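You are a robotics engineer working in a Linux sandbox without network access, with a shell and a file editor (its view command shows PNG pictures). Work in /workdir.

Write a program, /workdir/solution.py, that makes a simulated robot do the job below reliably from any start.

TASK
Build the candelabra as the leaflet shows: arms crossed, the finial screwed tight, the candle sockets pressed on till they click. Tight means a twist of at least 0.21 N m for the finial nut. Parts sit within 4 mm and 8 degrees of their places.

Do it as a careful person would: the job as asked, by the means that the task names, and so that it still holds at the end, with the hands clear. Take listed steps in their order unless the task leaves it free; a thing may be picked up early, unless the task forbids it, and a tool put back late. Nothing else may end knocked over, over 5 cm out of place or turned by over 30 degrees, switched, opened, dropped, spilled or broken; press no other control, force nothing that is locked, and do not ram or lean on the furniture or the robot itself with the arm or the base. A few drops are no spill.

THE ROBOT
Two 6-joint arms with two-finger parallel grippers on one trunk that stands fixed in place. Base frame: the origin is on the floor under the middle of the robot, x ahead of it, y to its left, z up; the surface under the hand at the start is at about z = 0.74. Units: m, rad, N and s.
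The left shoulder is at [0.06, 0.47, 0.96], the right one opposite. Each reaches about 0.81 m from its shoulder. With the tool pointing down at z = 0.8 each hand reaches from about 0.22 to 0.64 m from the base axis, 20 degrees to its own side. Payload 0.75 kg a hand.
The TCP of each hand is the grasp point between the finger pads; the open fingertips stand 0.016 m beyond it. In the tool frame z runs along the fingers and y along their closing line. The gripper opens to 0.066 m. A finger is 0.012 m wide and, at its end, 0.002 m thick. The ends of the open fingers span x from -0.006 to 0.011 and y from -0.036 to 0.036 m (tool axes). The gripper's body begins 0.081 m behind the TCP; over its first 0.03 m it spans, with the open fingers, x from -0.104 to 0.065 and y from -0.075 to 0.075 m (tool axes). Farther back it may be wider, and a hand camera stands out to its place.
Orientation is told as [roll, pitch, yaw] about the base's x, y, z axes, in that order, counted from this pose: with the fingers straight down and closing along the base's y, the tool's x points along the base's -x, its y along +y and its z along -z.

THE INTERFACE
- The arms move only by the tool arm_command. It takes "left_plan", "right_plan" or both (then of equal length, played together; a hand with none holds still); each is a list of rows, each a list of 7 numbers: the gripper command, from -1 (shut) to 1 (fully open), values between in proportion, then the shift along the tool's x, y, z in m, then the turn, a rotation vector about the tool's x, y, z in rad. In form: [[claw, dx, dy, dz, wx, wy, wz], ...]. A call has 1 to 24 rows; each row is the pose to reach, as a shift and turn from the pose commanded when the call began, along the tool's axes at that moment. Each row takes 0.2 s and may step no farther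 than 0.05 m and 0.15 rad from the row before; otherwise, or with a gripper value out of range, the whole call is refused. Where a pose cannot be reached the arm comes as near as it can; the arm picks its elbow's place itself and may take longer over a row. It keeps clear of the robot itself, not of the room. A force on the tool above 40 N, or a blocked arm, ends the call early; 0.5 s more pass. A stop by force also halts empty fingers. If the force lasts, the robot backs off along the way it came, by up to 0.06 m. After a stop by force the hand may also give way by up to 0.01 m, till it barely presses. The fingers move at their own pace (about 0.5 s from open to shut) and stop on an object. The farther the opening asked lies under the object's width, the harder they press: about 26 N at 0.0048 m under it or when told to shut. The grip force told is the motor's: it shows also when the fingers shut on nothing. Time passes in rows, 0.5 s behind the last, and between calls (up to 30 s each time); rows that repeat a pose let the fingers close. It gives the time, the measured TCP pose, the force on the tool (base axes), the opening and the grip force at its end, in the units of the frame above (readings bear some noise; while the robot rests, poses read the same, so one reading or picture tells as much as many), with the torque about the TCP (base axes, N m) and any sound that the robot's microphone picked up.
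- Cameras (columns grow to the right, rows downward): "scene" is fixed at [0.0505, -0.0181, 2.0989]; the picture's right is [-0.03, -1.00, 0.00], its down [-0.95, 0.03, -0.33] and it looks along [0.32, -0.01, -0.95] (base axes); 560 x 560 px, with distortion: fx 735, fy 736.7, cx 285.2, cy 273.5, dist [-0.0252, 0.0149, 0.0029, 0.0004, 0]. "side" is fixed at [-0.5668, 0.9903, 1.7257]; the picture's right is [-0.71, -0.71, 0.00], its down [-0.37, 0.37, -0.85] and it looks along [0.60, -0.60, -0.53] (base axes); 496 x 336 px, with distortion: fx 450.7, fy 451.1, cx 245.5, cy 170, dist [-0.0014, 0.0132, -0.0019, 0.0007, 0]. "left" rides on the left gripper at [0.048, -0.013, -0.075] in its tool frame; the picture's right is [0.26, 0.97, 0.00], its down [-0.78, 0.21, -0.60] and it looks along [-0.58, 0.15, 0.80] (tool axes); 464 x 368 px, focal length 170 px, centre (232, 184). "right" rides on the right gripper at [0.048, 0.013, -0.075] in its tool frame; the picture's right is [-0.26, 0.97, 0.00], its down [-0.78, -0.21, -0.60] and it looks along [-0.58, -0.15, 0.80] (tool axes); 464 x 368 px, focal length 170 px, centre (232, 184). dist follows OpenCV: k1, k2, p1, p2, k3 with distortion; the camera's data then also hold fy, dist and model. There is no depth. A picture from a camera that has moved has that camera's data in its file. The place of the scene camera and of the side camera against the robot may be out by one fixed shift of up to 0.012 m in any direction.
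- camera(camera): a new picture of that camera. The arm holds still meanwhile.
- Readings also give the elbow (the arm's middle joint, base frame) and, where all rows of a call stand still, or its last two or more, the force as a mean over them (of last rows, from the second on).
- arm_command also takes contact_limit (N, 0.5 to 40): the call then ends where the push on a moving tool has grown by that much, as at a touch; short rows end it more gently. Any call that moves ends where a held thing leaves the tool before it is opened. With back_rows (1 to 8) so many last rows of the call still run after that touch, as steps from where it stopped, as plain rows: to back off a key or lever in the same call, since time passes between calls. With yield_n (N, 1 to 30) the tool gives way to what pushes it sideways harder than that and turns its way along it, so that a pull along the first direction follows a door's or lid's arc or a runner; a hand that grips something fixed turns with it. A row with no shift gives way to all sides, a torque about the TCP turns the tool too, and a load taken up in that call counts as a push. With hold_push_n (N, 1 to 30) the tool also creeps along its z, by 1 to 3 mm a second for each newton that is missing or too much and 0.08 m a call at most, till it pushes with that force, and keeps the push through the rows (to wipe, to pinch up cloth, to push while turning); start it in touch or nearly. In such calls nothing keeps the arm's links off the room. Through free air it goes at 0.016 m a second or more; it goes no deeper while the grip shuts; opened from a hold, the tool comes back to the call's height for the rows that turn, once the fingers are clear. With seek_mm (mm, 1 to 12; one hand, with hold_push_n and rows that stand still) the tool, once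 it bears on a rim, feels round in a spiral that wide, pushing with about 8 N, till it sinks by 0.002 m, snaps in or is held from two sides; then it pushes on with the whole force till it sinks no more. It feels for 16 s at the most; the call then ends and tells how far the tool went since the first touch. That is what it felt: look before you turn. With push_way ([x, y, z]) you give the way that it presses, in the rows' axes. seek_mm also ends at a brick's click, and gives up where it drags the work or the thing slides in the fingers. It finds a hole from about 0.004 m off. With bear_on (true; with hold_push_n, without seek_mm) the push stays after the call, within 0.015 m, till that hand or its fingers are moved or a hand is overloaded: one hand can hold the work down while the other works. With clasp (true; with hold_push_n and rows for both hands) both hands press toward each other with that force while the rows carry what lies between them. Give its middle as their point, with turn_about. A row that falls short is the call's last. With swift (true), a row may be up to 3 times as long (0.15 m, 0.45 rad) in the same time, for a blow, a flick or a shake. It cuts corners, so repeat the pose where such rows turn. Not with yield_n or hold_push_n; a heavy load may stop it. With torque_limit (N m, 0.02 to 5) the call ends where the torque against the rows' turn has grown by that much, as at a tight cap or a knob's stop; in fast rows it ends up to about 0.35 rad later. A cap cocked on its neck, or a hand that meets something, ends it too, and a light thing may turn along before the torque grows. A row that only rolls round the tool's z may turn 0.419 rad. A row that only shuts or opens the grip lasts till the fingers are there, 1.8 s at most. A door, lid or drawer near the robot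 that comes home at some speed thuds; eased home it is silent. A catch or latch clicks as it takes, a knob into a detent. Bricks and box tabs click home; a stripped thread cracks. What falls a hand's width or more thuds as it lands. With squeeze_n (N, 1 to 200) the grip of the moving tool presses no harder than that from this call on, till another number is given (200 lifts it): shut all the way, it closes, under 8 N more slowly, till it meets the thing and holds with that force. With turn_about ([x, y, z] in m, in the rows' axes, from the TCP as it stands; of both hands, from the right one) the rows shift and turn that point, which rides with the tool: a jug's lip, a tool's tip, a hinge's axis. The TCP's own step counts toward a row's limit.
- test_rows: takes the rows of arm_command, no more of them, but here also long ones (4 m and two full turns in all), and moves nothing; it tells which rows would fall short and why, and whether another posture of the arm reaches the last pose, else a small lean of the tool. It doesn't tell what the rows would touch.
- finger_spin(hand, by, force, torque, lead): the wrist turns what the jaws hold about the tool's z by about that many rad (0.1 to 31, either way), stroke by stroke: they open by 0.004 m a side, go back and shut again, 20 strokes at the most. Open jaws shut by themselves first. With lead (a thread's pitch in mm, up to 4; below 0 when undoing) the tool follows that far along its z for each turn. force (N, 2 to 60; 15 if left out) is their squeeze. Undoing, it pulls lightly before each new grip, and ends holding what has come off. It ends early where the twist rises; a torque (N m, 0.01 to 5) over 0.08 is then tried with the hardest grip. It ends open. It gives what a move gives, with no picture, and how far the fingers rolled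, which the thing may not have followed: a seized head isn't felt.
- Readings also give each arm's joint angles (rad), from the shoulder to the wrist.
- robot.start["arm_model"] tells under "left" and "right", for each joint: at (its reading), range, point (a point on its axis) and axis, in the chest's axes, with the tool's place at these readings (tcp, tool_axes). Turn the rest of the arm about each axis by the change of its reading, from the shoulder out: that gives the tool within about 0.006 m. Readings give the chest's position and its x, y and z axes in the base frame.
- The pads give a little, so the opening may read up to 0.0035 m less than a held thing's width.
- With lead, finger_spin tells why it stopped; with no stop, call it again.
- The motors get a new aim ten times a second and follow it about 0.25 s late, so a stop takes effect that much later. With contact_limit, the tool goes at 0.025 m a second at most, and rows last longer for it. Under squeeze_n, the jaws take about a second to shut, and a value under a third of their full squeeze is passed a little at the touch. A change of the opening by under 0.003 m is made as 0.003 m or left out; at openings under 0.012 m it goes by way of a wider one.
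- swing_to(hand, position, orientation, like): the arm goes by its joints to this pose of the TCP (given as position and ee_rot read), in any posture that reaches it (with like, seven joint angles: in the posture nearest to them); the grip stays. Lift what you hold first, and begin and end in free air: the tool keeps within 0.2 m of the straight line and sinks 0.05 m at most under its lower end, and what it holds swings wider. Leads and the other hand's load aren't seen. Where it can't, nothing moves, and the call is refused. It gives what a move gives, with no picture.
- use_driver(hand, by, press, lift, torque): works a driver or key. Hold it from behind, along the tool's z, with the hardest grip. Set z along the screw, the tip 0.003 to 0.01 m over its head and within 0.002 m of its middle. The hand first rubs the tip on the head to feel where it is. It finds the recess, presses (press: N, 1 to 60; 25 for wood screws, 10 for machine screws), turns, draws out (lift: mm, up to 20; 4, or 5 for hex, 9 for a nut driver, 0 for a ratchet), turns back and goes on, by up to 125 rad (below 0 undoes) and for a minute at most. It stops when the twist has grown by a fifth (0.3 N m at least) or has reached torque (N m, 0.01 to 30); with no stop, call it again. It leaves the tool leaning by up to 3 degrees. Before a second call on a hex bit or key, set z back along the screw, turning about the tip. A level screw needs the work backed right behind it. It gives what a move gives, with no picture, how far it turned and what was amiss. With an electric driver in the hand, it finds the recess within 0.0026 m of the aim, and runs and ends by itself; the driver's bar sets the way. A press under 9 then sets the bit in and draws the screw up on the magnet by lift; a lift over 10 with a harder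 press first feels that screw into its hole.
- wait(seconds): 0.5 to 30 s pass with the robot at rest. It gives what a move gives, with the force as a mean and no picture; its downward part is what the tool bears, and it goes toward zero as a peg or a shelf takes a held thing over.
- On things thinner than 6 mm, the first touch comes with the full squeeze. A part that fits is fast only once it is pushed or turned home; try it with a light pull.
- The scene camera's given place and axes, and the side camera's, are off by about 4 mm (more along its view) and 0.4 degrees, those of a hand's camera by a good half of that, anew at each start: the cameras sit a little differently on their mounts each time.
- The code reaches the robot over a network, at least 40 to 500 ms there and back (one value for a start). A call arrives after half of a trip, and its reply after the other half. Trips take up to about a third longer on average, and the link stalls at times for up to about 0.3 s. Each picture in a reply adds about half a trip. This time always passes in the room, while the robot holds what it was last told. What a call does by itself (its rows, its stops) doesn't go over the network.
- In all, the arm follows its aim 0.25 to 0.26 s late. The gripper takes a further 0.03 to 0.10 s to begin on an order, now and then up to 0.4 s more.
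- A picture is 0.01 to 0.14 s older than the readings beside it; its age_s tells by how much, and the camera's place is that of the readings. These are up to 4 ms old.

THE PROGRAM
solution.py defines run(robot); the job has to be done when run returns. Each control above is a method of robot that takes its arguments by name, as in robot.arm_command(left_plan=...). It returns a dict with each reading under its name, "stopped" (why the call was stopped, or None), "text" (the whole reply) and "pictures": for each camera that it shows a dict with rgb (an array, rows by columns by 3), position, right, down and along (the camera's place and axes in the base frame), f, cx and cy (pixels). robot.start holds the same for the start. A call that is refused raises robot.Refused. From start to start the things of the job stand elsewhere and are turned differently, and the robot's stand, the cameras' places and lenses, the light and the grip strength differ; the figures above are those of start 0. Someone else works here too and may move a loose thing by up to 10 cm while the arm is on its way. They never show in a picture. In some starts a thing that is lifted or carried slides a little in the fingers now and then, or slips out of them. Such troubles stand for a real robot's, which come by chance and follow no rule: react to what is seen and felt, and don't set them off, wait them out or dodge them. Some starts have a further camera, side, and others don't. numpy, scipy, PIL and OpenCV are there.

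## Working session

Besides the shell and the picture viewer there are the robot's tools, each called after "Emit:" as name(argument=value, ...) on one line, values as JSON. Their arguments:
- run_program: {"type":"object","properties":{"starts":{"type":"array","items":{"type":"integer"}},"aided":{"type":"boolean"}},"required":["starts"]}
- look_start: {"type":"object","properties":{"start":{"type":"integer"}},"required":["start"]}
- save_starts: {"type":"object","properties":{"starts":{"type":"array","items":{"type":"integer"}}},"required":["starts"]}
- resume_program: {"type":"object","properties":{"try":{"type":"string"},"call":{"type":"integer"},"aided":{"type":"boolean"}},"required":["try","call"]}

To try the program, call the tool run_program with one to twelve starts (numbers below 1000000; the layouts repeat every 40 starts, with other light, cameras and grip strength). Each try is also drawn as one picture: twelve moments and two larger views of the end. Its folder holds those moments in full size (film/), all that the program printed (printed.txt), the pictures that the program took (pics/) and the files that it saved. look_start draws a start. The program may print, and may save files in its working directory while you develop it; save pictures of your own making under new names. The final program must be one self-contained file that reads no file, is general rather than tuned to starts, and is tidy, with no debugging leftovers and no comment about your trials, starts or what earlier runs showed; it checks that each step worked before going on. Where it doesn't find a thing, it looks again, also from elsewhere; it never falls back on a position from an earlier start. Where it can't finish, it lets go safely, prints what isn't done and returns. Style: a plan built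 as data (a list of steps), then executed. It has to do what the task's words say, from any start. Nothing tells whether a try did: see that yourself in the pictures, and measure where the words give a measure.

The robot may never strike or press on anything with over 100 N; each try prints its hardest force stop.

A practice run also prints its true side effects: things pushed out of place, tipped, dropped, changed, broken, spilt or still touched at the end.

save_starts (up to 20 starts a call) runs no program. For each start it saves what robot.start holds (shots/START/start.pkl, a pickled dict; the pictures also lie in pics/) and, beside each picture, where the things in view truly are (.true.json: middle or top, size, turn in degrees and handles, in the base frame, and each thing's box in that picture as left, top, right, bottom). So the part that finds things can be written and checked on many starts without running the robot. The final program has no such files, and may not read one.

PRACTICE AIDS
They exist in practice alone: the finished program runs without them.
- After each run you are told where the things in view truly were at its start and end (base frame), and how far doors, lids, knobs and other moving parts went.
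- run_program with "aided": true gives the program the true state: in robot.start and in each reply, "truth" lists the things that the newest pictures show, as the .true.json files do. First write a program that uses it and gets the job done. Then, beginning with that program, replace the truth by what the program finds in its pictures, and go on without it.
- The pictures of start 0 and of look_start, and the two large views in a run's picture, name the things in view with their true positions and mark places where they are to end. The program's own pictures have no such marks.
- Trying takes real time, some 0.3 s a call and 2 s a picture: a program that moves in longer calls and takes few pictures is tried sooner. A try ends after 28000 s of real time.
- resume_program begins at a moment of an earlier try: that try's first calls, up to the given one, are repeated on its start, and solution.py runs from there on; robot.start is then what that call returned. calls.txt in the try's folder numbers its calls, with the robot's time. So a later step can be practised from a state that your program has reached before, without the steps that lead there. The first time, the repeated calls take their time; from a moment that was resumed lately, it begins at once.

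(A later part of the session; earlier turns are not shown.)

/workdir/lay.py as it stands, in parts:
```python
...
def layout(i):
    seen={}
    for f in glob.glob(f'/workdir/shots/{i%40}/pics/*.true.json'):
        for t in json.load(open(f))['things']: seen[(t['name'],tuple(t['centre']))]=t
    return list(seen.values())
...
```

View /workdir/v/m.png

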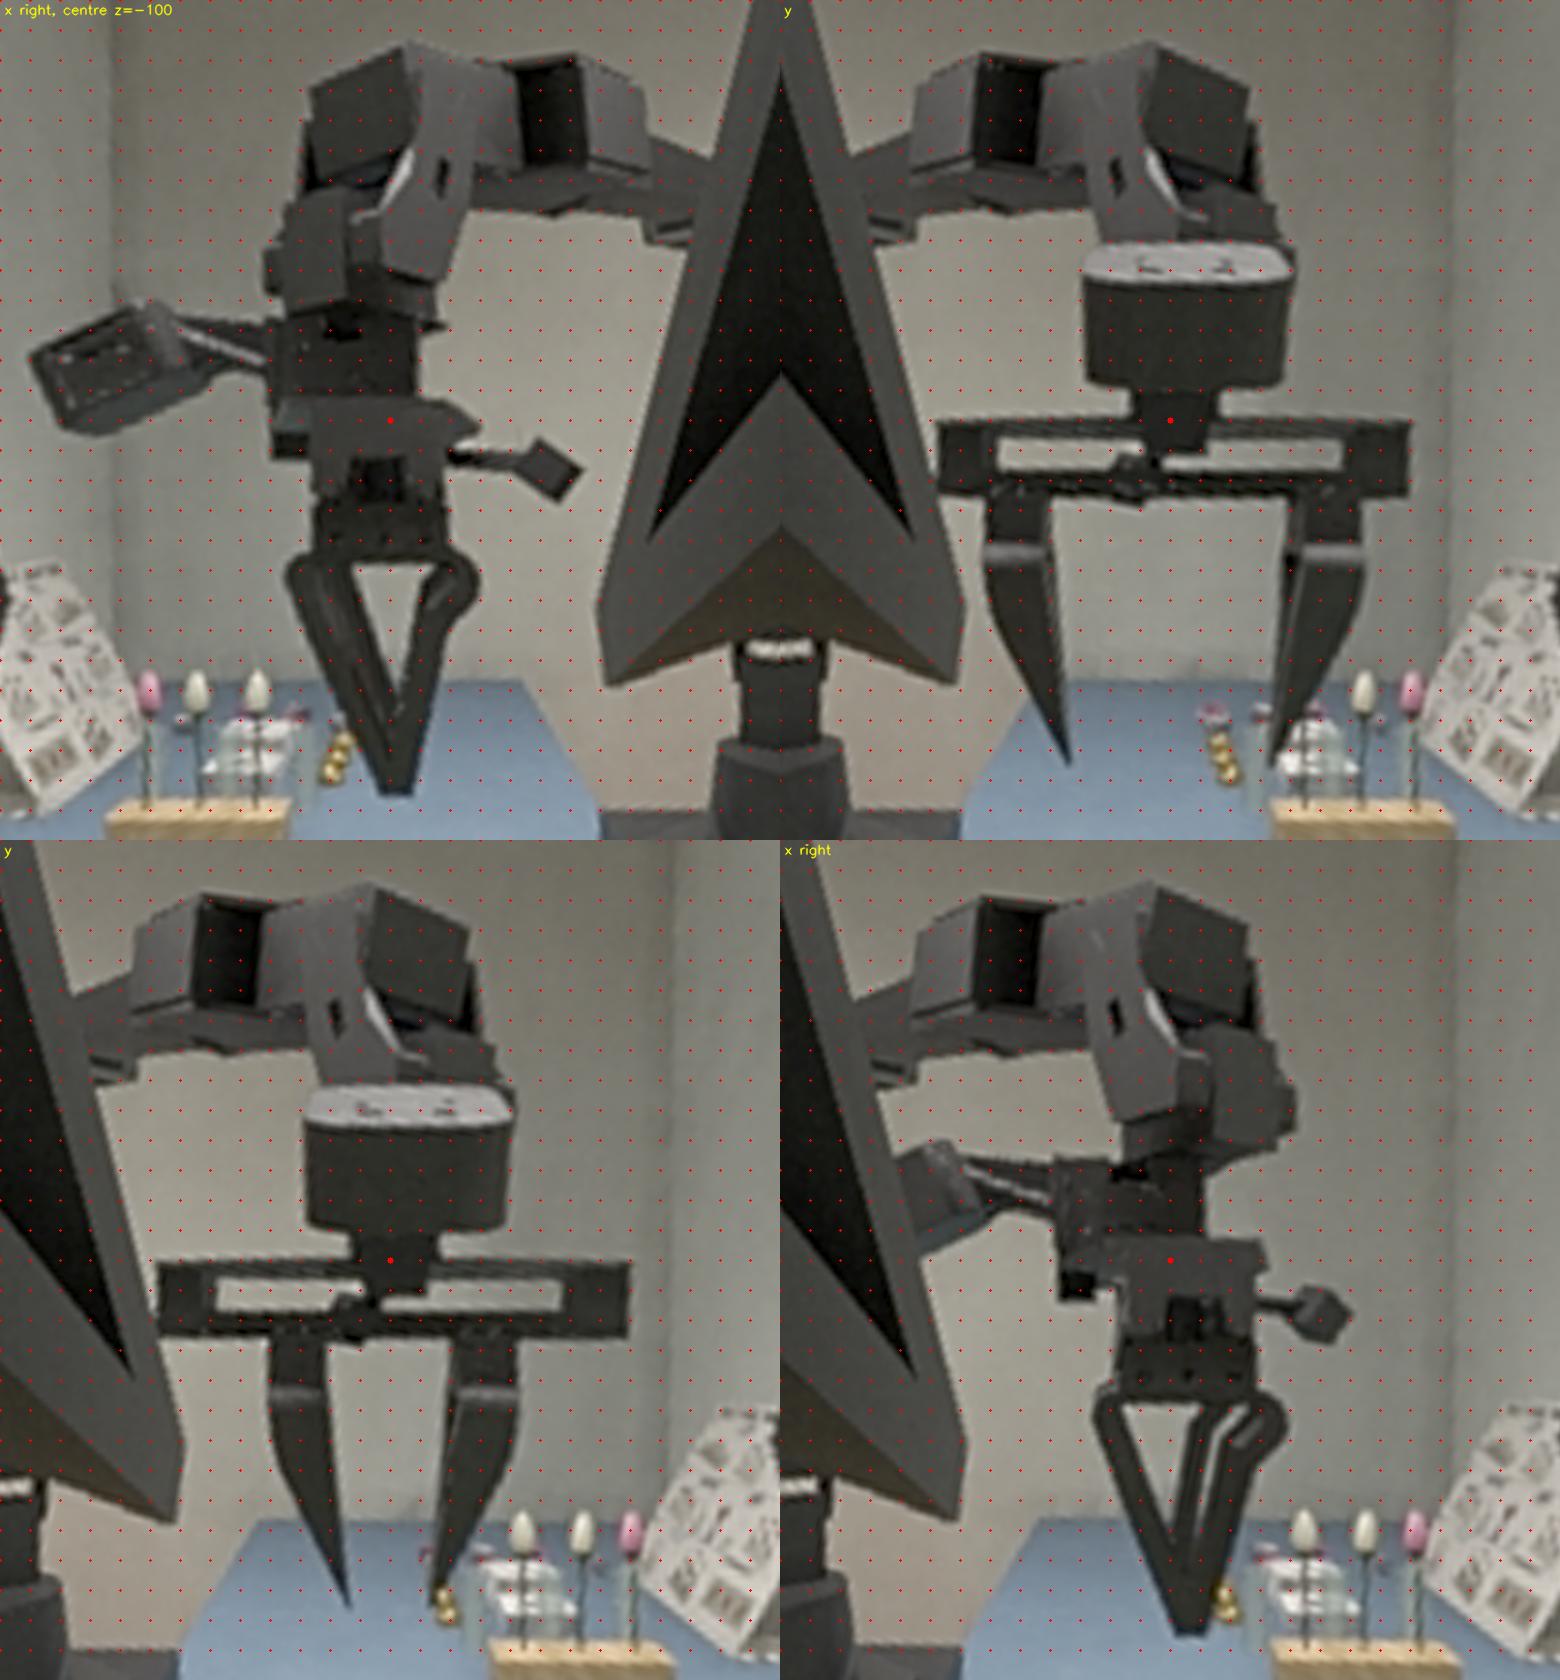

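```bash
cd /workdir; ls; cat dev/core0.py
```

```text
an1.py
an2.py
dev
exp1.py
fitk.py
kin.py
lay.py
mos.py
pics
rect.py
runs
sfm.py
shots
solution.py
start0
stats.py
t.py
truecam.py
v
import numpy as np, cv2, pickle
from scipy.spatial.transform import Rotation
np.set_printoptions(precision=4,suppress=True,linewidth=200)
UP=np.array([0.,0,1])
DOWNWARD=np.diag([-1.,1,-1])
JOINTS=[0,1,3,4,5,6]
def turn(w): return cv2.Rodrigues(np.asarray(w,float))[0]
def turn_of(R): return Rotation.from_matrix(R).as_rotvec()
def rz(a): c,s=np.cos(a),np.sin(a); return np.array([[c,-s,0],[s,c,0],[0,0,1]])
def ry(a): c,s=np.cos(a),np.sin(a); return np.array([[c,0,s],[0,1,0],[-s,0,c]])
def wrap(a): return (a+np.pi)%(2*np.pi)-np.pi
def attitude(heading,lean=0.): return rz(heading)@ry(-lean)@DOWNWARD
L1,L2,L3,BEND=0.30585,0.3,0.19975,0.196
LO=np.array([-3.054,-1.815,0.3,-3.054,-1.83,-3.054]);HI=np.array([3.054,1.22,3.1,3.054,2.199,3.054])
class Arm:
    def __init__(s,robot,name):
        s.robot=robot;s.name=name;s.side=1 if name=='left' else -1
        s.S=np.array([.06,.47*s.side,.96]);s.off=np.zeros(6)
        s.mp=np.array([.0477,-.0127*s.side,-.0754]);s.mR=np.array([[.256*s.side,-.7758,-.5768],[.9667,.2054*s.side,.1528*s.side],[0,-.5967,.8025]])
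        U,_,V=np.linalg.svd(s.mR);s.mR=U@V;s.mp0=s.mp.copy();s.mR0=s.mR.copy()
        s.edge=np.array([[3,27,18,4,3,3],[-3,3,1,-4,-3,-3]])*1e-3
        s.claw=1.;s.read(robot.start);s.qc=s.q-s.edge.mean(0)
    def fk(s,q):
        A=rz(q[0]);p=s.S+A@ry(q[1]+BEND)[:,2]*L1;A=A@ry(q[1]+q[2]);p=p+A[:,2]*L2
        R=A@rz(q[3])@ry(q[4])@rz(q[5]);return p+R[:,2]*L3,R
    def ik(s,p,R):
        w=p-R[:,2]*L3-s.S;d=np.linalg.norm(w)
        c=(d*d-L1*L1-L2*L2)/(2*L1*L2)
        if abs(c)>1: return None
        e=np.arccos(c);q0=np.arctan2(w[1],w[0])
        q1=np.arctan2(np.hypot(w[0],w[1]),w[2])-np.arctan2(L2*np.sin(e),L1+L2*c)-BEND;q2=e+BEND
        M=(rz(q0)@ry(q1+q2)).T@R
        return np.array([q0,q1,q2,np.arctan2(M[1,2],M[0,2]),np.arccos(np.clip(M[2,2],-1,1)),np.arctan2(M[2,1],-M[2,0])])
    def read(s,r):
        s.r=r;n=s.name
        s.q=np.array(r[n+'_joint angles'])[JOINTS]*[-s.side,1,1,-s.side,1,-s.side]
        q=s.ik(np.array(r[n+'_position']),Rotation.from_euler('xyz',r[n+'_ee_rot']).as_matrix()@DOWNWARD)
        if q is not None and abs(q-s.q).max()<.02: s.q=q
        s.p,s.R=s.fk(s.q+s.off);s.width=r[n+'_gripper_width'];s.F=np.array(r[n+'_ft_force'])
    def send(s,qs,claws=None,**kw):
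        for k in range(0,len(qs),24):
            p0,R0=s.fk(s.qc);rows=[]
            for i,q in enumerate(qs[k:k+24]):
                p,R=s.fk(q);rows.append([float(s.claw if claws is None else claws[k+i]),*map(float,R0.T@(p-p0)),*map(float,turn_of(R0.T@R))])
            r=s.robot.arm_command(**{s.name+'_plan':rows},**kw);s.read(r);s.qc=np.array(q);s.claw=rows[-1][0]
            if r['stopped'] or kw:
                print('   ',r['stopped'],[l for l in r['text'].split('\n') if not l.startswith(('left_','right_','chest','time')) and 'joints allow' not in l])
            if r['stopped']:
                s.qc=s.q-s.edge.mean(0);break
        return r
    def lead(s,qs):
        out=[];prev=s.q;lag=s.q-s.qc
        for q in qs:
            d=q-prev
            lag=np.where(d>3e-4,s.edge[1],np.where(d<-3e-4,s.edge[0],lag));out.append(q-lag);prev=q
        return out
    def line(s,p,R=None,step=.035,**kw):
        R=s.R if R is None else R;p=np.array(p,float);w=turn_of(s.R.T@R)
        n=int(max(1,np.ceil(np.linalg.norm(p-s.p)/step),np.ceil(np.linalg.norm(w)/.11)))
        ts=list(np.arange(1,n+1)/n)
        if n>1 and step>.01: ts=ts[:-1]+[1-.3/n,1]
        qs=[s.ik(s.p+(p-s.p)*t,s.R@turn(w*t)) for t in ts]
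        assert all(q is not None for q in qs),('unreachable',p)
        qs=[q-s.off for q in qs]
        assert all(((q>LO)&(q<HI)).all() for q in qs),('range',qs)
        return s.send(s.lead(qs),**kw)
    def joint(s,p,R):
        q=s.ik(np.array(p,float),R)-s.off
        ps=[s.fk(s.q+(q-s.q)*t) for t in np.linspace(0,1,21)]
        n=int(np.ceil(20*max(max(np.linalg.norm(a[0]-b[0])/.035,np.linalg.norm(turn_of(a[1].T@b[1]))/.11) for a,b in zip(ps,ps[1:]))))
        return s.send(s.lead([s.q+(q-s.q)*t for t in list(np.arange(1,n)/n)+[1-.3/n,1]]))
    def settle(s,p,R=None,tol=.0005,n=6,verbose=False):
        R=s.R if R is None else R
        qt=s.ik(np.array(p,float),R)-s.off
        for k in range(n):
            e=qt-s.q
            if verbose: print('  settle',k,np.round((np.array(p)-s.p)*1000,1),np.round(e*1000,1),np.round((s.q-s.qc)*1000,1))
            if np.linalg.norm((s.p-p)*[1,1,.4])<tol and abs(e).max()<.01: break
            lag=s.q-s.qc
            act=abs(e)>np.array([.6,2.5,1.2,1.5,1.5,4])*1e-3
            want=np.where(e>0,np.minimum(s.edge[1],lag),np.maximum(s.edge[0],lag))
            s.send([np.where(act,qt-want,s.qc)])
    def grip(s,claw,**kw): return s.send([s.qc],[claw],**kw)
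    def look(s):
        r=s.robot.camera(camera=s.name);p=r['pictures'][s.name]
        U,_,V=np.linalg.svd(np.array([p['right'],p['down'],p['along']]).T);R=U@V@s.mR0.T
        q=s.ik(np.array(p['position'])-R@s.mp0,R)
        if q is None or abs(q-s.q).max()>.02: q=s.q
        t,R=s.fk(q+s.off)
        v=dict(h=s.name,rgb=p['rgb'],q=q,q2=s.q,c=t+R@s.mp,R=R@s.mR,f=p['f'],tcp=t,tR=R,width=s.width,truth=r.get('truth'),given=(np.array(p['position']),U@V))
        LOG.append(v);return v
LOG=[]
def cal0(L,R):
    L.off=np.radians([.16,-.19,.54,-1.51,-1.59,.11]);L.mp=L.mp+np.array([4.31,.81,0])*1e-3;L.mR=turn(np.radians([.08,-.16,.1]))@L.mR
    R.off=np.radians([.35,.07,.63,-1.11,-1.16,-.67]);R.mp=R.mp+np.array([4.75,1.01,2.1])*1e-3;R.mR=turn(np.radians([.17,.2,-.67]))@R.mR
    for a in(L,R): a.read(a.r)
def truth(robot,*names):
    r=robot.camera(camera='scene')
    for t in r['truth']:
        if not names or any(n in t['name'] for n in names): print('   T',t['name'],t['centre'],t['yaw'],t['tilt'],t['foot_top_z'])
    return r['truth']
```

```bash
cd /workdir; cat rect.py mos.py lay.py; cat dev/e5.py; cat dev/e4.py; ls runs
```

```text
import numpy as np,cv2,pickle
from mos import mosaic
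def proj(v,P):
    q=(np.asarray(P)-v['c'])@v['R'];return q[...,:2]/q[...,2:]*v['f']+[231.5,183.5]
def plane(v,o,ex,ey,w,h,s=10,grid=5):
    x=(np.arange(w*s)-w*s/2+.5)/s/1000;y=(h*s/2-.5-np.arange(h*s))/s/1000
    P=np.array(o)+x[None,:,None]*ex+y[:,None,None]*ey
    u=proj(v,P).astype(np.float32)
    im=cv2.remap(np.ascontiguousarray(v['rgb'][...,::-1]),u[...,0],u[...,1],cv2.INTER_CUBIC)
    im=(255*(im/255.)**.7).astype(np.uint8)
    if grid:
        for a in np.arange(-200,200,grid):
            for b in np.arange(-200,200,grid):
                c=(int(w*s/2+a*s),int(h*s/2-b*s))
                if 0<=c[0]<w*s and 0<=c[1]<h*s: cv2.circle(im,c,1 if (a or b) else 3,(0,0,255) if a%10==0 and b%10==0 else (255,255,0),-1)
    return im
def side(v,o,w=60,h=60,s=8,**k):
    d=np.array(o)-v['c'];d[2]=0;d/=np.linalg.norm(d)
    return plane(v,o,np.array([d[1],-d[0],0]),np.array([0,0,1.]),w,h,s,**k)
def top(v,o,w=60,h=60,s=8,yaw=0,**k):
    return plane(v,o,np.array([np.cos(yaw),np.sin(yaw),0]),np.array([-np.sin(yaw),np.cos(yaw),0]),w,h,s,**k)
import sys,cv2,numpy as np
def mosaic(ims,cols,scale=1,out='v/m.png',labels=None):
    ims=[cv2.resize(i,None,fx=scale,fy=scale,interpolation=cv2.INTER_CUBIC) if scale!=1 else i.copy() for i in ims]
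    h=max(i.shape[0] for i in ims);w=max(i.shape[1] for i in ims)
    rows=(len(ims)+cols-1)//cols
    M=np.zeros((h*rows,w*cols,3),np.uint8)
    for k,i in enumerate(ims):
        if i.ndim==2: i=cv2.cvtColor(i,cv2.COLOR_GRAY2BGR)
        if labels: cv2.putText(i,str(labels[k]),(4,14),0,0.45,(0,255,255),1,cv2.LINE_AA)
        M[k//cols*h:k//cols*h+i.shape[0],k%cols*w:k%cols*w+i.shape[1]]=i
    cv2.imwrite(out,M)
if __name__=='__main__':
    fs=sys.argv[3:]
    mosaic([cv2.imread(f) for f in fs],int(sys.argv[1]),float(sys.argv[2]),labels=[f.split('/')[-1][:-4] for f in fs])
import json,glob,numpy as np
def layout(i):
    seen={}
    for f in glob.glob(f'/workdir/shots/{i%40}/pics/*.true.json'):
        for t in json.load(open(f))['things']: seen[(t['name'],tuple(t['centre']))]=t
    return list(seen.values())
if __name__=='__main__':
  for i in range(40):
    ts=layout(i);o=[]
    def d(t): return np.hypot(t['centre'][0]-.06,t['centre'][1]-.47),np.hypot(t['centre'][0]-.06,t['centre'][1]+.47)
    s=f'{i:2d} '
    for n,k in [('candelabra foot','foot'),('faceted bead','bead'),('gem spacer','sp'),('candelabra arm','arm'),('finial nut','fin'),('drip ring','ring'),('taper candle','cand')]:
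        D=np.array([d(t) for t in ts if t['name']==n])
        if k=='foot': s+=f'{k} {D[0,0]:.2f}/{D[0,1]:.2f} '
        elif k in('ring','cand'): s+=f'{k} R{D[:,1].max():.2f} best{D.min(1).max():.2f} '
        else: s+=f'{k} {D[:,0].min():.2f}-{D[:,0].max():.2f} '
    print(s)
def run(robot):
  try:
    L=Arm(robot,'left');R=Arm(robot,'right')
    for A in (L,R):
        s=A.side
        A.joint([.04,.73*s,1.05],attitude(1.6*s))
    r=robot.camera(camera='scene');LOG.append(dict(h='scene',p=r['pictures']['scene'],truth=r['truth']))
    for A in (L,R):
        s=A.side
        for x,y,z,hd,ld,lean in [(.36,.27,1.0,-.6,0,0),(.40,.34,.97,-2.3,0,0),(.42,.15,.97,1.0,0,0),(.33,.12,.97,.2,2.4,.35),(.34,.30,.96,-1.6,1.2,.4),(.44,.2,.96,-2.2,-.6,.35),(.27,.2,.96,-.5,2.6,.3),(.36,.22,.96,.9,-2.1,.4)]:
            A.joint([x,y*s,z],turn(np.array([np.sin(ld*s),-np.cos(ld*s),0])*lean)@attitude(hd*s));A.look()
        A.joint([.04,.73*s,1.05],attitude(1.6*s))
  finally:
    pickle.dump(LOG,open('log.pkl','wb'))
def T(robot,name,near):
    r=robot.camera(camera='scene')
    ts=[t for t in r['truth'] if name in t['name']]
    t=min(ts,key=lambda t:np.linalg.norm(np.array(t['centre'])[:len(near)]-near));print('   T',t['name'],t['centre'],t['yaw'],t['tilt'],t['foot_top_z'])
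    return t
def st(A,tag=''): print(tag,A.name,'p',A.p,'w',A.width,'gf',A.r[A.name+'_gripper_force'],'F',A.F,'M',A.r[A.name+'_wrist_torque'],'t',A.r['time'])
def run(robot):
  try:
    L=Arm(robot,'left');R=Arm(robot,'right');cal0(L,R)
    R.joint([.25,-.4,1.05],attitude(0))
    foot=np.array([.476,-.028,.74])
    hd=np.radians(-78+20);Rr=attitude(hd,.6)
    L.joint(foot+[0,0,.22],Rr);L.line(foot+[0,0,.13],Rr);L.settle(foot+[0,0,.13],Rr,n=3);st(L,'open');L.look()
    L.grip(-1,squeeze_n=3);st(L,'soft');T(robot,'foot',foot)
    L.grip(-1,squeeze_n=200);L.read(robot.wait(seconds=1));st(L,'hard');T(robot,'foot',foot)
    L.line(L.p+[0,0,.025],step=.005);L.read(robot.wait(seconds=1));st(L,'up');T(robot,'foot',foot);L.look()
    L.read(robot.wait(seconds=5));st(L,'up');T(robot,'foot',foot)
    L.line([.425,.03,L.p[2]],attitude(np.radians(-40),.6),step=.01);L.read(robot.wait(seconds=1));st(L,'moved');T(robot,'foot',foot)
    L.line(L.p-[0,0,.02],step=.004);L.read(robot.wait(seconds=1));st(L,'down');T(robot,'foot',foot)
    L.grip(0);st(L,'open');t=T(robot,'foot',foot)
    L.line(L.p+[0,0,.09])
    foot=np.array([*t['centre'][:2],.74])
    b=np.array([.577,.242,.757]);Rr=attitude(-.42,.4)
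    L.joint(b+[0,0,.1],Rr);L.grip(1);L.line(b,Rr);L.settle(b,Rr,n=3);st(L,'at bead');L.grip(-1);st(L,'grip');T(robot,'bead',b);L.look()
    L.line(b+[0,0,.2]);st(L,'lift');T(robot,'bead',L.p);L.look()
    Rr=attitude(-.88,.4);g=foot+[0,0,.169+.014+.012]
    L.line(g+[0,0,.02],Rr);L.line(g,Rr);L.settle(g,Rr,n=3);st(L,'over');t=T(robot,'bead',L.p);L.look()
    g=L.p+g-t['centre'];L.settle(g,Rr,verbose=True);t=T(robot,'bead',L.p);L.look()
    for k in range(8):
        L.line(g-[0,0,.01*(k+1)],Rr,step=.004,contact_limit=6);st(L,'in');T(robot,'bead',L.p);T(robot,'foot',foot)
    L.look()
    L.grip(.6);st(L,'open');T(robot,'bead',foot);L.line(L.p+[0,0,.1])
  finally:
    pickle.dump(LOG,open('log.pkl','wb'))
003_start7
004_start0
005_start0
006_start0
007_start0
008_start0
009_start0
009_start11
009_start39
009_start5
010_start0
```

View /workdir/start0/pics/000_scene.png

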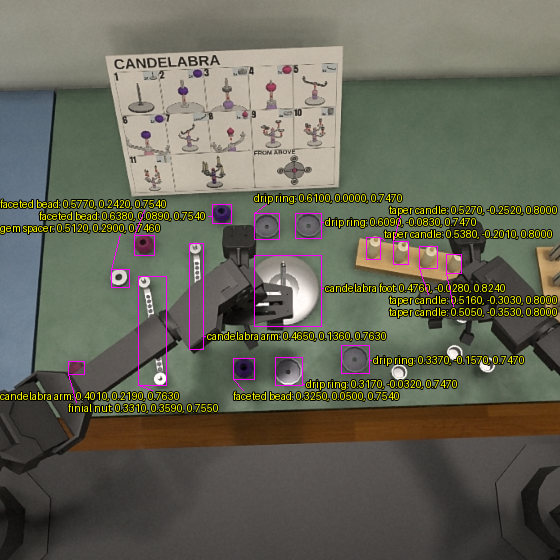

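```bash
cd /workdir; python3 lay.py; python3 -c "
from lay import layout
for t in layout(0): print(t)
"; cat runs/008_start0/printed.txt | cut -c1-260
```

```text
 0 foot 0.65/0.61 bead 0.50-0.69 sp 0.49-0.49 arm 0.42-0.52 fin 0.29-0.29 ring R0.72 best0.72 cand R0.55 best0.55 
 1 foot 0.52/0.65 bead 0.32-0.56 sp 0.44-0.44 arm 0.46-0.64 fin 0.56-0.56 ring R0.69 best0.67 cand R0.60 best0.60 
 2 foot 0.59/0.65 bead 0.27-0.50 sp 0.21-0.21 arm 0.43-0.48 fin 0.31-0.31 ring R0.63 best0.63 cand R0.57 best0.57 
 3 foot 0.62/0.68 bead 0.31-0.50 sp 0.50-0.50 arm 0.30-0.48 fin 0.46-0.46 ring R0.63 best0.63 cand R0.56 best0.56 
 4 foot 0.56/0.48 bead 0.30-0.43 sp 0.50-0.50 arm 0.35-0.45 fin 0.51-0.51 ring R0.60 best0.60 cand R0.54 best0.54 
 5 foot 0.52/0.70 bead 0.36-0.44 sp 0.40-0.40 arm 0.44-0.52 fin 0.29-0.29 ring R0.86 best0.70 cand R0.65 best0.65 
 6 foot 0.66/0.62 bead 0.27-0.54 sp 0.34-0.34 arm 0.53-0.56 fin 0.40-0.40 ring R0.56 best0.56 cand R0.52 best0.52 
 7 foot 0.53/0.64 bead 0.31-0.69 sp 0.23-0.23 arm 0.29-0.41 fin 0.48-0.48 ring R0.61 best0.47 cand R0.50 best0.50 
 8 foot 0.48/0.57 bead 0.29-0.44 sp 0.43-0.43 arm 0.32-0.46 fin 0.49-0.49 ring R0.62 best0.60 cand R0.55 best0.55 
 9 foot 0.58/0.71 bead 0.30-0.51 sp 0.43-0.43 arm 0.40-0.51 fin 0.53-0.53 ring R0.78 best0.71 cand R0.66 best0.66 
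10 foot 0.60/0.62 bead 0.39-0.47 sp 0.31-0.31 arm 0.42-0.52 fin 0.27-0.27 ring R0.42 best0.42 cand R0.49 best0.49 
11 foot 0.62/0.72 bead 0.37-0.46 sp 0.50-0.50 arm 0.52-0.57 fin 0.29-0.29 ring R0.83 best0.70 cand R0.71 best0.71 
12 foot 0.55/0.67 bead 0.21-0.52 sp 0.42-0.42 arm 0.37-0.64 fin 0.32-0.32 ring R0.54 best0.54 cand R0.55 best0.55 
13 foot 0.65/0.62 bead 0.37-0.63 sp 0.26-0.26 arm 0.49-0.51 fin 0.48-0.48 ring R0.49 best0.49 cand R0.63 best0.63 
14 foot 0.45/0.66 bead 0.29-0.43 sp 0.21-0.21 arm 0.60-0.61 fin 0.44-0.44 ring R0.59 best0.59 cand R0.53 best0.53 
15 foot 0.63/0.56 bead 0.39-0.69 sp 0.49-0.49 arm 0.41-0.58 fin 0.48-0.48 ring R0.60 best0.60 cand R0.50 best0.50 
16 foot 0.69/0.67 bead 0.32-0.53 sp 0.59-0.59 arm 0.40-0.45 fin 0.60-0.60 ring R0.50 best0.50 cand R0.64 best0.64 
17 foot 0.59/0.64 bead 0.23-0.52 sp 0.46-0.46 arm 0.38-0.41 fin 0.30-0.30 ring R0.55 best0.55 cand R0.55 best0.55 
18 foot 0.56/0.57 bead 0.26-0.60 sp 0.31-0.31 arm 0.37-0.47 fin 0.26-0.26 ring R0.59 best0.59 cand R0.51 best0.51 
19 foot 0.53/0.53 bead 0.26-0.34 sp 0.35-0.35 arm 0.37-0.65 fin 0.33-0.33 ring R0.63 best0.60 cand R0.55 best0.55 
20 foot 0.50/0.71 bead 0.25-0.45 sp 0.33-0.33 arm 0.36-0.44 fin 0.36-0.36 ring R0.72 best0.65 cand R0.65 best0.65 
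21 foot 0.41/0.66 bead 0.17-0.48 sp 0.24-0.24 arm 0.26-0.31 fin 0.47-0.47 ring R0.70 best0.52 cand R0.58 best0.58 
22 foot 0.50/0.60 bead 0.42-0.54 sp 0.37-0.37 arm 0.33-0.37 fin 0.38-0.38 ring R0.63 best0.62 cand R0.56 best0.56 
23 foot 0.51/0.65 bead 0.24-0.59 sp 0.36-0.36 arm 0.31-0.39 fin 0.54-0.54 ring R0.71 best0.63 cand R0.53 best0.53 
24 foot 0.62/0.71 bead 0.24-0.63 sp 0.35-0.35 arm 0.48-0.58 fin 0.42-0.42 ring R0.56 best0.56 cand R0.60 best0.60 
25 foot 0.55/0.71 bead 0.23-0.54 sp 0.35-0.35 arm 0.41-0.48 fin 0.29-0.29 ring R0.78 best0.71 cand R0.60 best0.60 
26 foot 0.68/0.65 bead 0.44-0.63 sp 0.31-0.31 arm 0.52-0.53 fin 0.39-0.39 ring R0.59 best0.55 cand R0.59 best0.59 
27 foot 0.52/0.59 bead 0.25-0.67 sp 0.47-0.47 arm 0.43-0.56 fin 0.34-0.34 ring R0.61 best0.61 cand R0.53 best0.53 
28 foot 0.58/0.47 bead 0.34-0.41 sp 0.26-0.26 arm 0.47-0.54 fin 0.45-0.45 ring R0.44 best0.44 cand R0.47 best0.47 
29 foot 0.62/0.70 bead 0.27-0.44 sp 0.38-0.38 arm 0.44-0.54 fin 0.51-0.51 ring R0.69 best0.69 cand R0.59 best0.59 
30 foot 0.52/0.78 bead 0.29-0.49 sp 0.32-0.32 arm 0.44-0.49 fin 0.39-0.39 ring R0.84 best0.67 cand R0.68 best0.65 
31 foot 0.53/0.59 bead 0.40-0.52 sp 0.54-0.54 arm 0.38-0.39 fin 0.29-0.29 ring R0.75 best0.66 cand R0.58 best0.58 
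32 foot 0.50/0.59 bead 0.31-0.57 sp 0.43-0.43 arm 0.41-0.46 fin 0.24-0.24 ring R0.74 best0.66 cand R0.57 best0.57 
33 foot 0.54/0.67 bead 0.19-0.60 sp 0.23-0.23 arm 0.37-0.46 fin 0.35-0.35 ring R0.58 best0.58 cand R0.58 best0.58 
34 foot 0.59/0.58 bead 0.43-0.52 sp 0.34-0.34 arm 0.43-0.64 fin 0.34-0.34 ring R0.75 best0.66 cand R0.54 best0.54 
35 foot 0.49/0.57 bead 0.17-0.45 sp 0.36-0.36 arm 0.27-0.36 fin 0.27-0.27 ring R0.73 best0.52 cand R0.55 best0.55 
36 foot 0.51/0.76 bead 0.26-0.59 sp 0.36-0.36 arm 0.35-0.38 fin 0.58-0.58 ring R0.70 best0.66 cand R0.62 best0.62 
37 foot 0.51/0.67 bead 0.21-0.45 sp 0.32-0.32 arm 0.35-0.56 fin 0.39-0.39 ring R0.76 best0.47 cand R0.60 best0.60 
38 foot 0.56/0.63 bead 0.28-0.51 sp 0.63-0.63 arm 0.39-0.47 fin 0.36-0.36 ring R0.52 best0.52 cand R0.57 best0.57 
39 foot 0.55/0.83 bead 0.20-0.44 sp 0.55-0.55 arm 0.32-0.58 fin 0.28-0.28 ring R0.67 best0.51 cand R0.65 best0.63 
{'name': 'candelabra foot', 'centre': [0.476, -0.028, 0.824], 'size': [0.14, 0.14, 0.169], 'yaw': 102.0, 'tilt': 0, 'foot_top_z': [0.74, 0.909], 'box': [157, 121, 223, 211]}
{'name': 'faceted bead', 'centre': [0.638, 0.089, 0.754], 'size': [0.038, 0.036, 0.028], 'yaw': 77.0, 'tilt': 0, 'foot_top_z': [0.74, 0.768], 'box': [219, 213, 233, 227]}
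{'name': 'gem spacer', 'centre': [0.512, 0.29, 0.746], 'size': [0.032, 0.03, 0.013], 'yaw': 156.0, 'tilt': 0, 'foot_top_z': [0.74, 0.753]}
{'name': 'faceted bead', 'centre': [0.577, 0.242, 0.754], 'size': [0.038, 0.036, 0.028], 'yaw': 170.0, 'tilt': 0, 'foot_top_z': [0.74, 0.768], 'box': [280, 210, 285, 221]}
{'name': 'candelabra arm', 'centre': [0.465, 0.136, 0.763], 'size': [0.212, 0.029, 0.047], 'yaw': 2.0, 'tilt': 0, 'foot_top_z': [0.74, 0.787], 'box': [249, 124, 289, 213]}
{'name': 'faceted bead', 'centre': [0.325, 0.05, 0.754], 'size': [0.038, 0.036, 0.028], 'yaw': 138.0, 'tilt': 0, 'foot_top_z': [0.74, 0.768], 'box': [235, 75, 257, 101]}
{'name': 'candelabra arm', 'centre': [0.401, 0.219, 0.763], 'size': [0.212, 0.029, 0.047], 'yaw': 10.0, 'tilt': 0, 'foot_top_z': [0.74, 0.787], 'box': [302, 97, 347, 176]}
{'name': 'drip ring', 'centre': [0.337, -0.157, 0.747], 'size': [0.052, 0.052, 0.014], 'yaw': -95.0, 'tilt': 0, 'foot_top_z': [0.74, 0.754], 'box': [95, 36, 134, 78]}
{'name': 'taper candle', 'centre': [0.538, -0.201, 0.8], 'size': [0.02, 0.02, 0.109], 'yaw': -102.0, 'tilt': 0, 'foot_top_z': [0.746, 0.855]}
{'name': 'drip ring', 'centre': [0.609, -0.083, 0.747], 'size': [0.052, 0.052, 0.014], 'yaw': -5.0, 'tilt': 0, 'foot_top_z': [0.74, 0.754], 'box': [151, 189, 173, 207]}
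{'name': 'taper candle', 'centre': [0.527, -0.252, 0.8], 'size': [0.02, 0.02, 0.109], 'yaw': -102.0, 'tilt': 0, 'foot_top_z': [0.746, 0.855]}
{'name': 'drip ring', 'centre': [0.317, -0.032, 0.747], 'size': [0.052, 0.052, 0.014], 'yaw': 162.0, 'tilt': 0, 'foot_top_z': [0.74, 0.754], 'box': [180, 47, 214, 87]}
{'name': 'taper candle', 'centre': [0.516, -0.303, 0.8], 'size': [0.02, 0.02, 0.109], 'yaw': -102.0, 'tilt': 0, 'foot_top_z': [0.746, 0.855], 'box': [22, 141, 51, 151]}
{'name': 'drip ring', 'centre': [0.61, 0.0, 0.747], 'size': [0.052, 0.052, 0.014], 'yaw': 157.0, 'tilt': 0, 'foot_top_z': [0.74, 0.754], 'box': [185, 196, 205, 213]}
{'name': 'taper candle', 'centre': [0.505, -0.353, 0.8], 'size': [0.02, 0.02, 0.109], 'yaw': -102.0, 'tilt': 0, 'foot_top_z': [0.746, 0.855], 'box': [0, 129, 19, 144]}
{'name': 'finial nut', 'centre': [0.331, 0.359, 0.755], 'size': [0.03, 0.03, 0.044], 'yaw': -145.0, 'tilt': 90, 'foot_top_z': [0.74, 0.77], 'box': [390, 125, 412, 149]}
open left p [ 0.4767 -0.0271  0.8668] w 0.066 gf 0.0 F [ 4.2 -4.3 -0.4] M [0.02, 0.08, 0.02] t 9.5
    None []
soft left p [ 0.4754 -0.0267  0.8664] w 0.0103 gf 3.3 F [ 1.  -0.9  0.3] M [-0.11, -0.04, -0.01] t 14.3
   T candelabra foot [0.476, -0.028, 0.824] 102.0 0 [0.74, 0.909]
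    None []
hard left p [ 0.4753 -0.0265  0.8664] w 0.0099 gf 25.5 F [ 3.9 -2.4 -0.1] M [0.01, 0.21, -0.15] t 17.1
   T candelabra foot [0.476, -0.028, 0.824] 102.0 0 [0.74, 0.909]
up left p [ 0.4732 -0.0188  0.8678] w 0.0092 gf 22.9 F [  0.2   0.3 -10.9] M [-0.04, 0.05, -0.11] t 21.0
   T candelabra foot [0.474, -0.02, 0.824] 110.0 0 [0.74, 0.909]
up left p [ 0.4717 -0.0202  0.869 ] w 0.0087 gf 22.2 F [  0.6   1.3 -11.4] M [-0.04, 0.08, -0.14] t 27.2
   T candelabra foot [0.473, -0.022, 0.824] 114.0 0 [0.74, 0.909]
moved left p [0.4369 0.0355 0.8718] w 0.0078 gf 19.9 F [10.5 -6.8 -1.5] M [-0.01, -0.1, 0.02] t 31.2
   T candelabra foot [0.442, 0.032, 0.827] 140.0 3 [0.739, 0.916]
down left p [0.4417 0.0333 0.867 ] w 0.0078 gf 19.6 F [-0.6  6.2 16.9] M [0.04, 0.01, 0.1] t 35.1
   T candelabra foot [0.445, 0.03, 0.824] 140.0 0 [0.74, 0.909]
open left p [0.4275 0.0287 0.8493] w 0.0331 gf 0.4 F [1.3 0.4 1.5] M [0.11, 0.01, 0.05] t 36.5
   T candelabra foot [0.445, 0.03, 0.824] 140.0 0 [0.74, 0.909]
at bead left p [0.5779 0.2415 0.7574] w 0.066 gf 0.1 F [ 4.9 -3.2 -0.9] M [0.07, 0.15, 0.01] t 46.1
grip left p [0.5761 0.2389 0.7576] w 0.0368 gf 26.2 F [ 4.7 -2.5 -0.4] M [0.03, 0.09, 0.01] t 47.7
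   T faceted bead [0.576, 0.241, 0.754] 170.0 0 [0.74, 0.768]
lift left p [0.575  0.243  0.9534] w 0.0368 gf 26.3 F [ 0.2  0.4 -2.1] M [-0.06, -0.06, 0.04] t 50.3
   T faceted bead [0.575, 0.245, 0.951] 169.0 1 [0.937, 0.965]
over left p [0.4443 0.0302 0.9314] w 0.0368 gf 26.0 F [ 3.4 -4.7 -0.7] M [0.07, 0.0, 0.01] t 56.9
   T faceted bead [0.444, 0.03, 0.929] 143.0 1 [0.915, 0.943]
  settle 0 [1. 0. 6.] [ 0.8 -5.7 -9.1  1.8  9.3  2.6] [-4.9 33.9  5.1  2.   0.5 -5. ]
  settle 1 [-0.2 -0.3  2.9] [-0.3 -3.4 -3.5 -0.9  4.6 -2.5] [-4.6 37.2 21.5 -3.1 -7.6  0.2]
  settle 2 [-0.7  0.2  0. ] [-0.5 -4.3  8.2 -0.8 -7.2 -2.9] [-4.4 41.5 13.3 -3.2 -0.4  0.6]
  settle 3 [-0.6 -0.5 -2.5] [-0.5  6.2 -3.9 -2.7  4.5 -1.6] [-4.4 35.4  4.9 -1.3 -1.5 -0.7]
  settle 4 [-0.1 -1.  -0.2] [-1.3  2.5 -3.5  0.3  0.6 -0.4] [-3.6  0.5 21.5  3.7 -3.6 -1.9]
  settle 5 [-0.6 -0.4  1.3] [-3.1 -3.1  1.6  6.5 -1.1 -4.4] [ 6.1  6.1 19.9 -2.5 -1.9  2.1]
   T faceted bead [0.442, 0.031, 0.928] 143.0 1 [0.914, 0.943]
    None []
in left p [0.4432 0.0324 0.9215] w 0.0368 gf 26.7 F [-1.   1.3  0.4] M [0.04, 0.01, 0.01] t 65.0
   T faceted bead [0.443, 0.032, 0.919] 143.0 1 [0.904, 0.933]
   T candelabra foot [0.445, 0.03, 0.824] 140.0 0 [0.74, 0.909]
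    None []
in left p [0.4456 0.0313 0.9141] w 0.0368 gf 26.0 F [ 0.6 -1.   1. ] M [0.0, 0.08, -0.03] t 66.8
   T faceted bead [0.445, 0.031, 0.911] 143.0 1 [0.896, 0.925]
   T candelabra foot [0.445, 0.03, 0.824] 140.0 0 [0.74, 0.909]
    None []
in left p [0.4447 0.0306 0.9037] w 0.0368 gf 26.0 F [ 1.7 -0.7  0.6] M [0.09, -0.01, -0.01] t 68.6
   T faceted bead [0.444, 0.03, 0.901] 143.0 1 [0.886, 0.915]
   T candelabra foot [0.445, 0.03, 0.824] 140.0 0 [0.74, 0.909]
    None []
in left p [0.4442 0.0312 0.8937] w 0.0368 gf 25.8 F [ 2.1 -1.8  1.3] M [0.09, -0.04, 0.01] t 70.3
   T faceted bead [0.444, 0.031, 0.891] 143.0 1 [0.877, 0.905]
   T candelabra foot [0.445, 0.03, 0.824] 140.0 0 [0.74, 0.909]
    None []
in left p [0.4442 0.0314 0.8859] w 0.0368 gf 25.8 F [ 0.8 -0.8  1.2] M [0.04, 0.07, 0.04] t 72.0
   T faceted bead [0.444, 0.031, 0.883] 143.0 1 [0.869, 0.897]
   T candelabra foot [0.445, 0.03, 0.824] 140.0 0 [0.74, 0.909]
    None []
in left p [0.4441 0.0313 0.8762] w 0.0368 gf 25.9 F [ 3.  -0.8  2.3] M [0.1, 0.01, 0.01] t 73.9
   T faceted bead [0.444, 0.031, 0.873] 143.0 0 [0.859, 0.887]
   T candelabra foot [0.445, 0.03, 0.824] 140.0 0 [0.74, 0.909]
    None []
in left p [0.4442 0.0313 0.8655] w 0.0368 gf 26.0 F [ 1.2 -1.2  0.9] M [0.01, 0.09, 0.02] t 75.7
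   T faceted bead [0.444, 0.031, 0.863] 143.0 0 [0.848, 0.877]
   T candelabra foot [0.445, 0.03, 0.824] 140.0 0 [0.74, 0.909]
    None []
in left p [0.4441 0.0313 0.8574] w 0.0368 gf 25.7 F [ 0.4 -0.9  1.2] M [0.07, 0.02, -0.01] t 77.6
   T faceted bead [0.444, 0.031, 0.854] 143.0 1 [0.84, 0.869]
   T candelabra foot [0.445, 0.03, 0.824] 140.0 0 [0.74, 0.909]
open left p [0.4432 0.0325 0.8539] w 0.0529 gf 0.1 F [0.7 0.3 0.9] M [0.08, 0.03, 0.02] t 79.5
   T faceted bead [0.445, 0.03, 0.788] 143.0 0 [0.774, 0.802]
```

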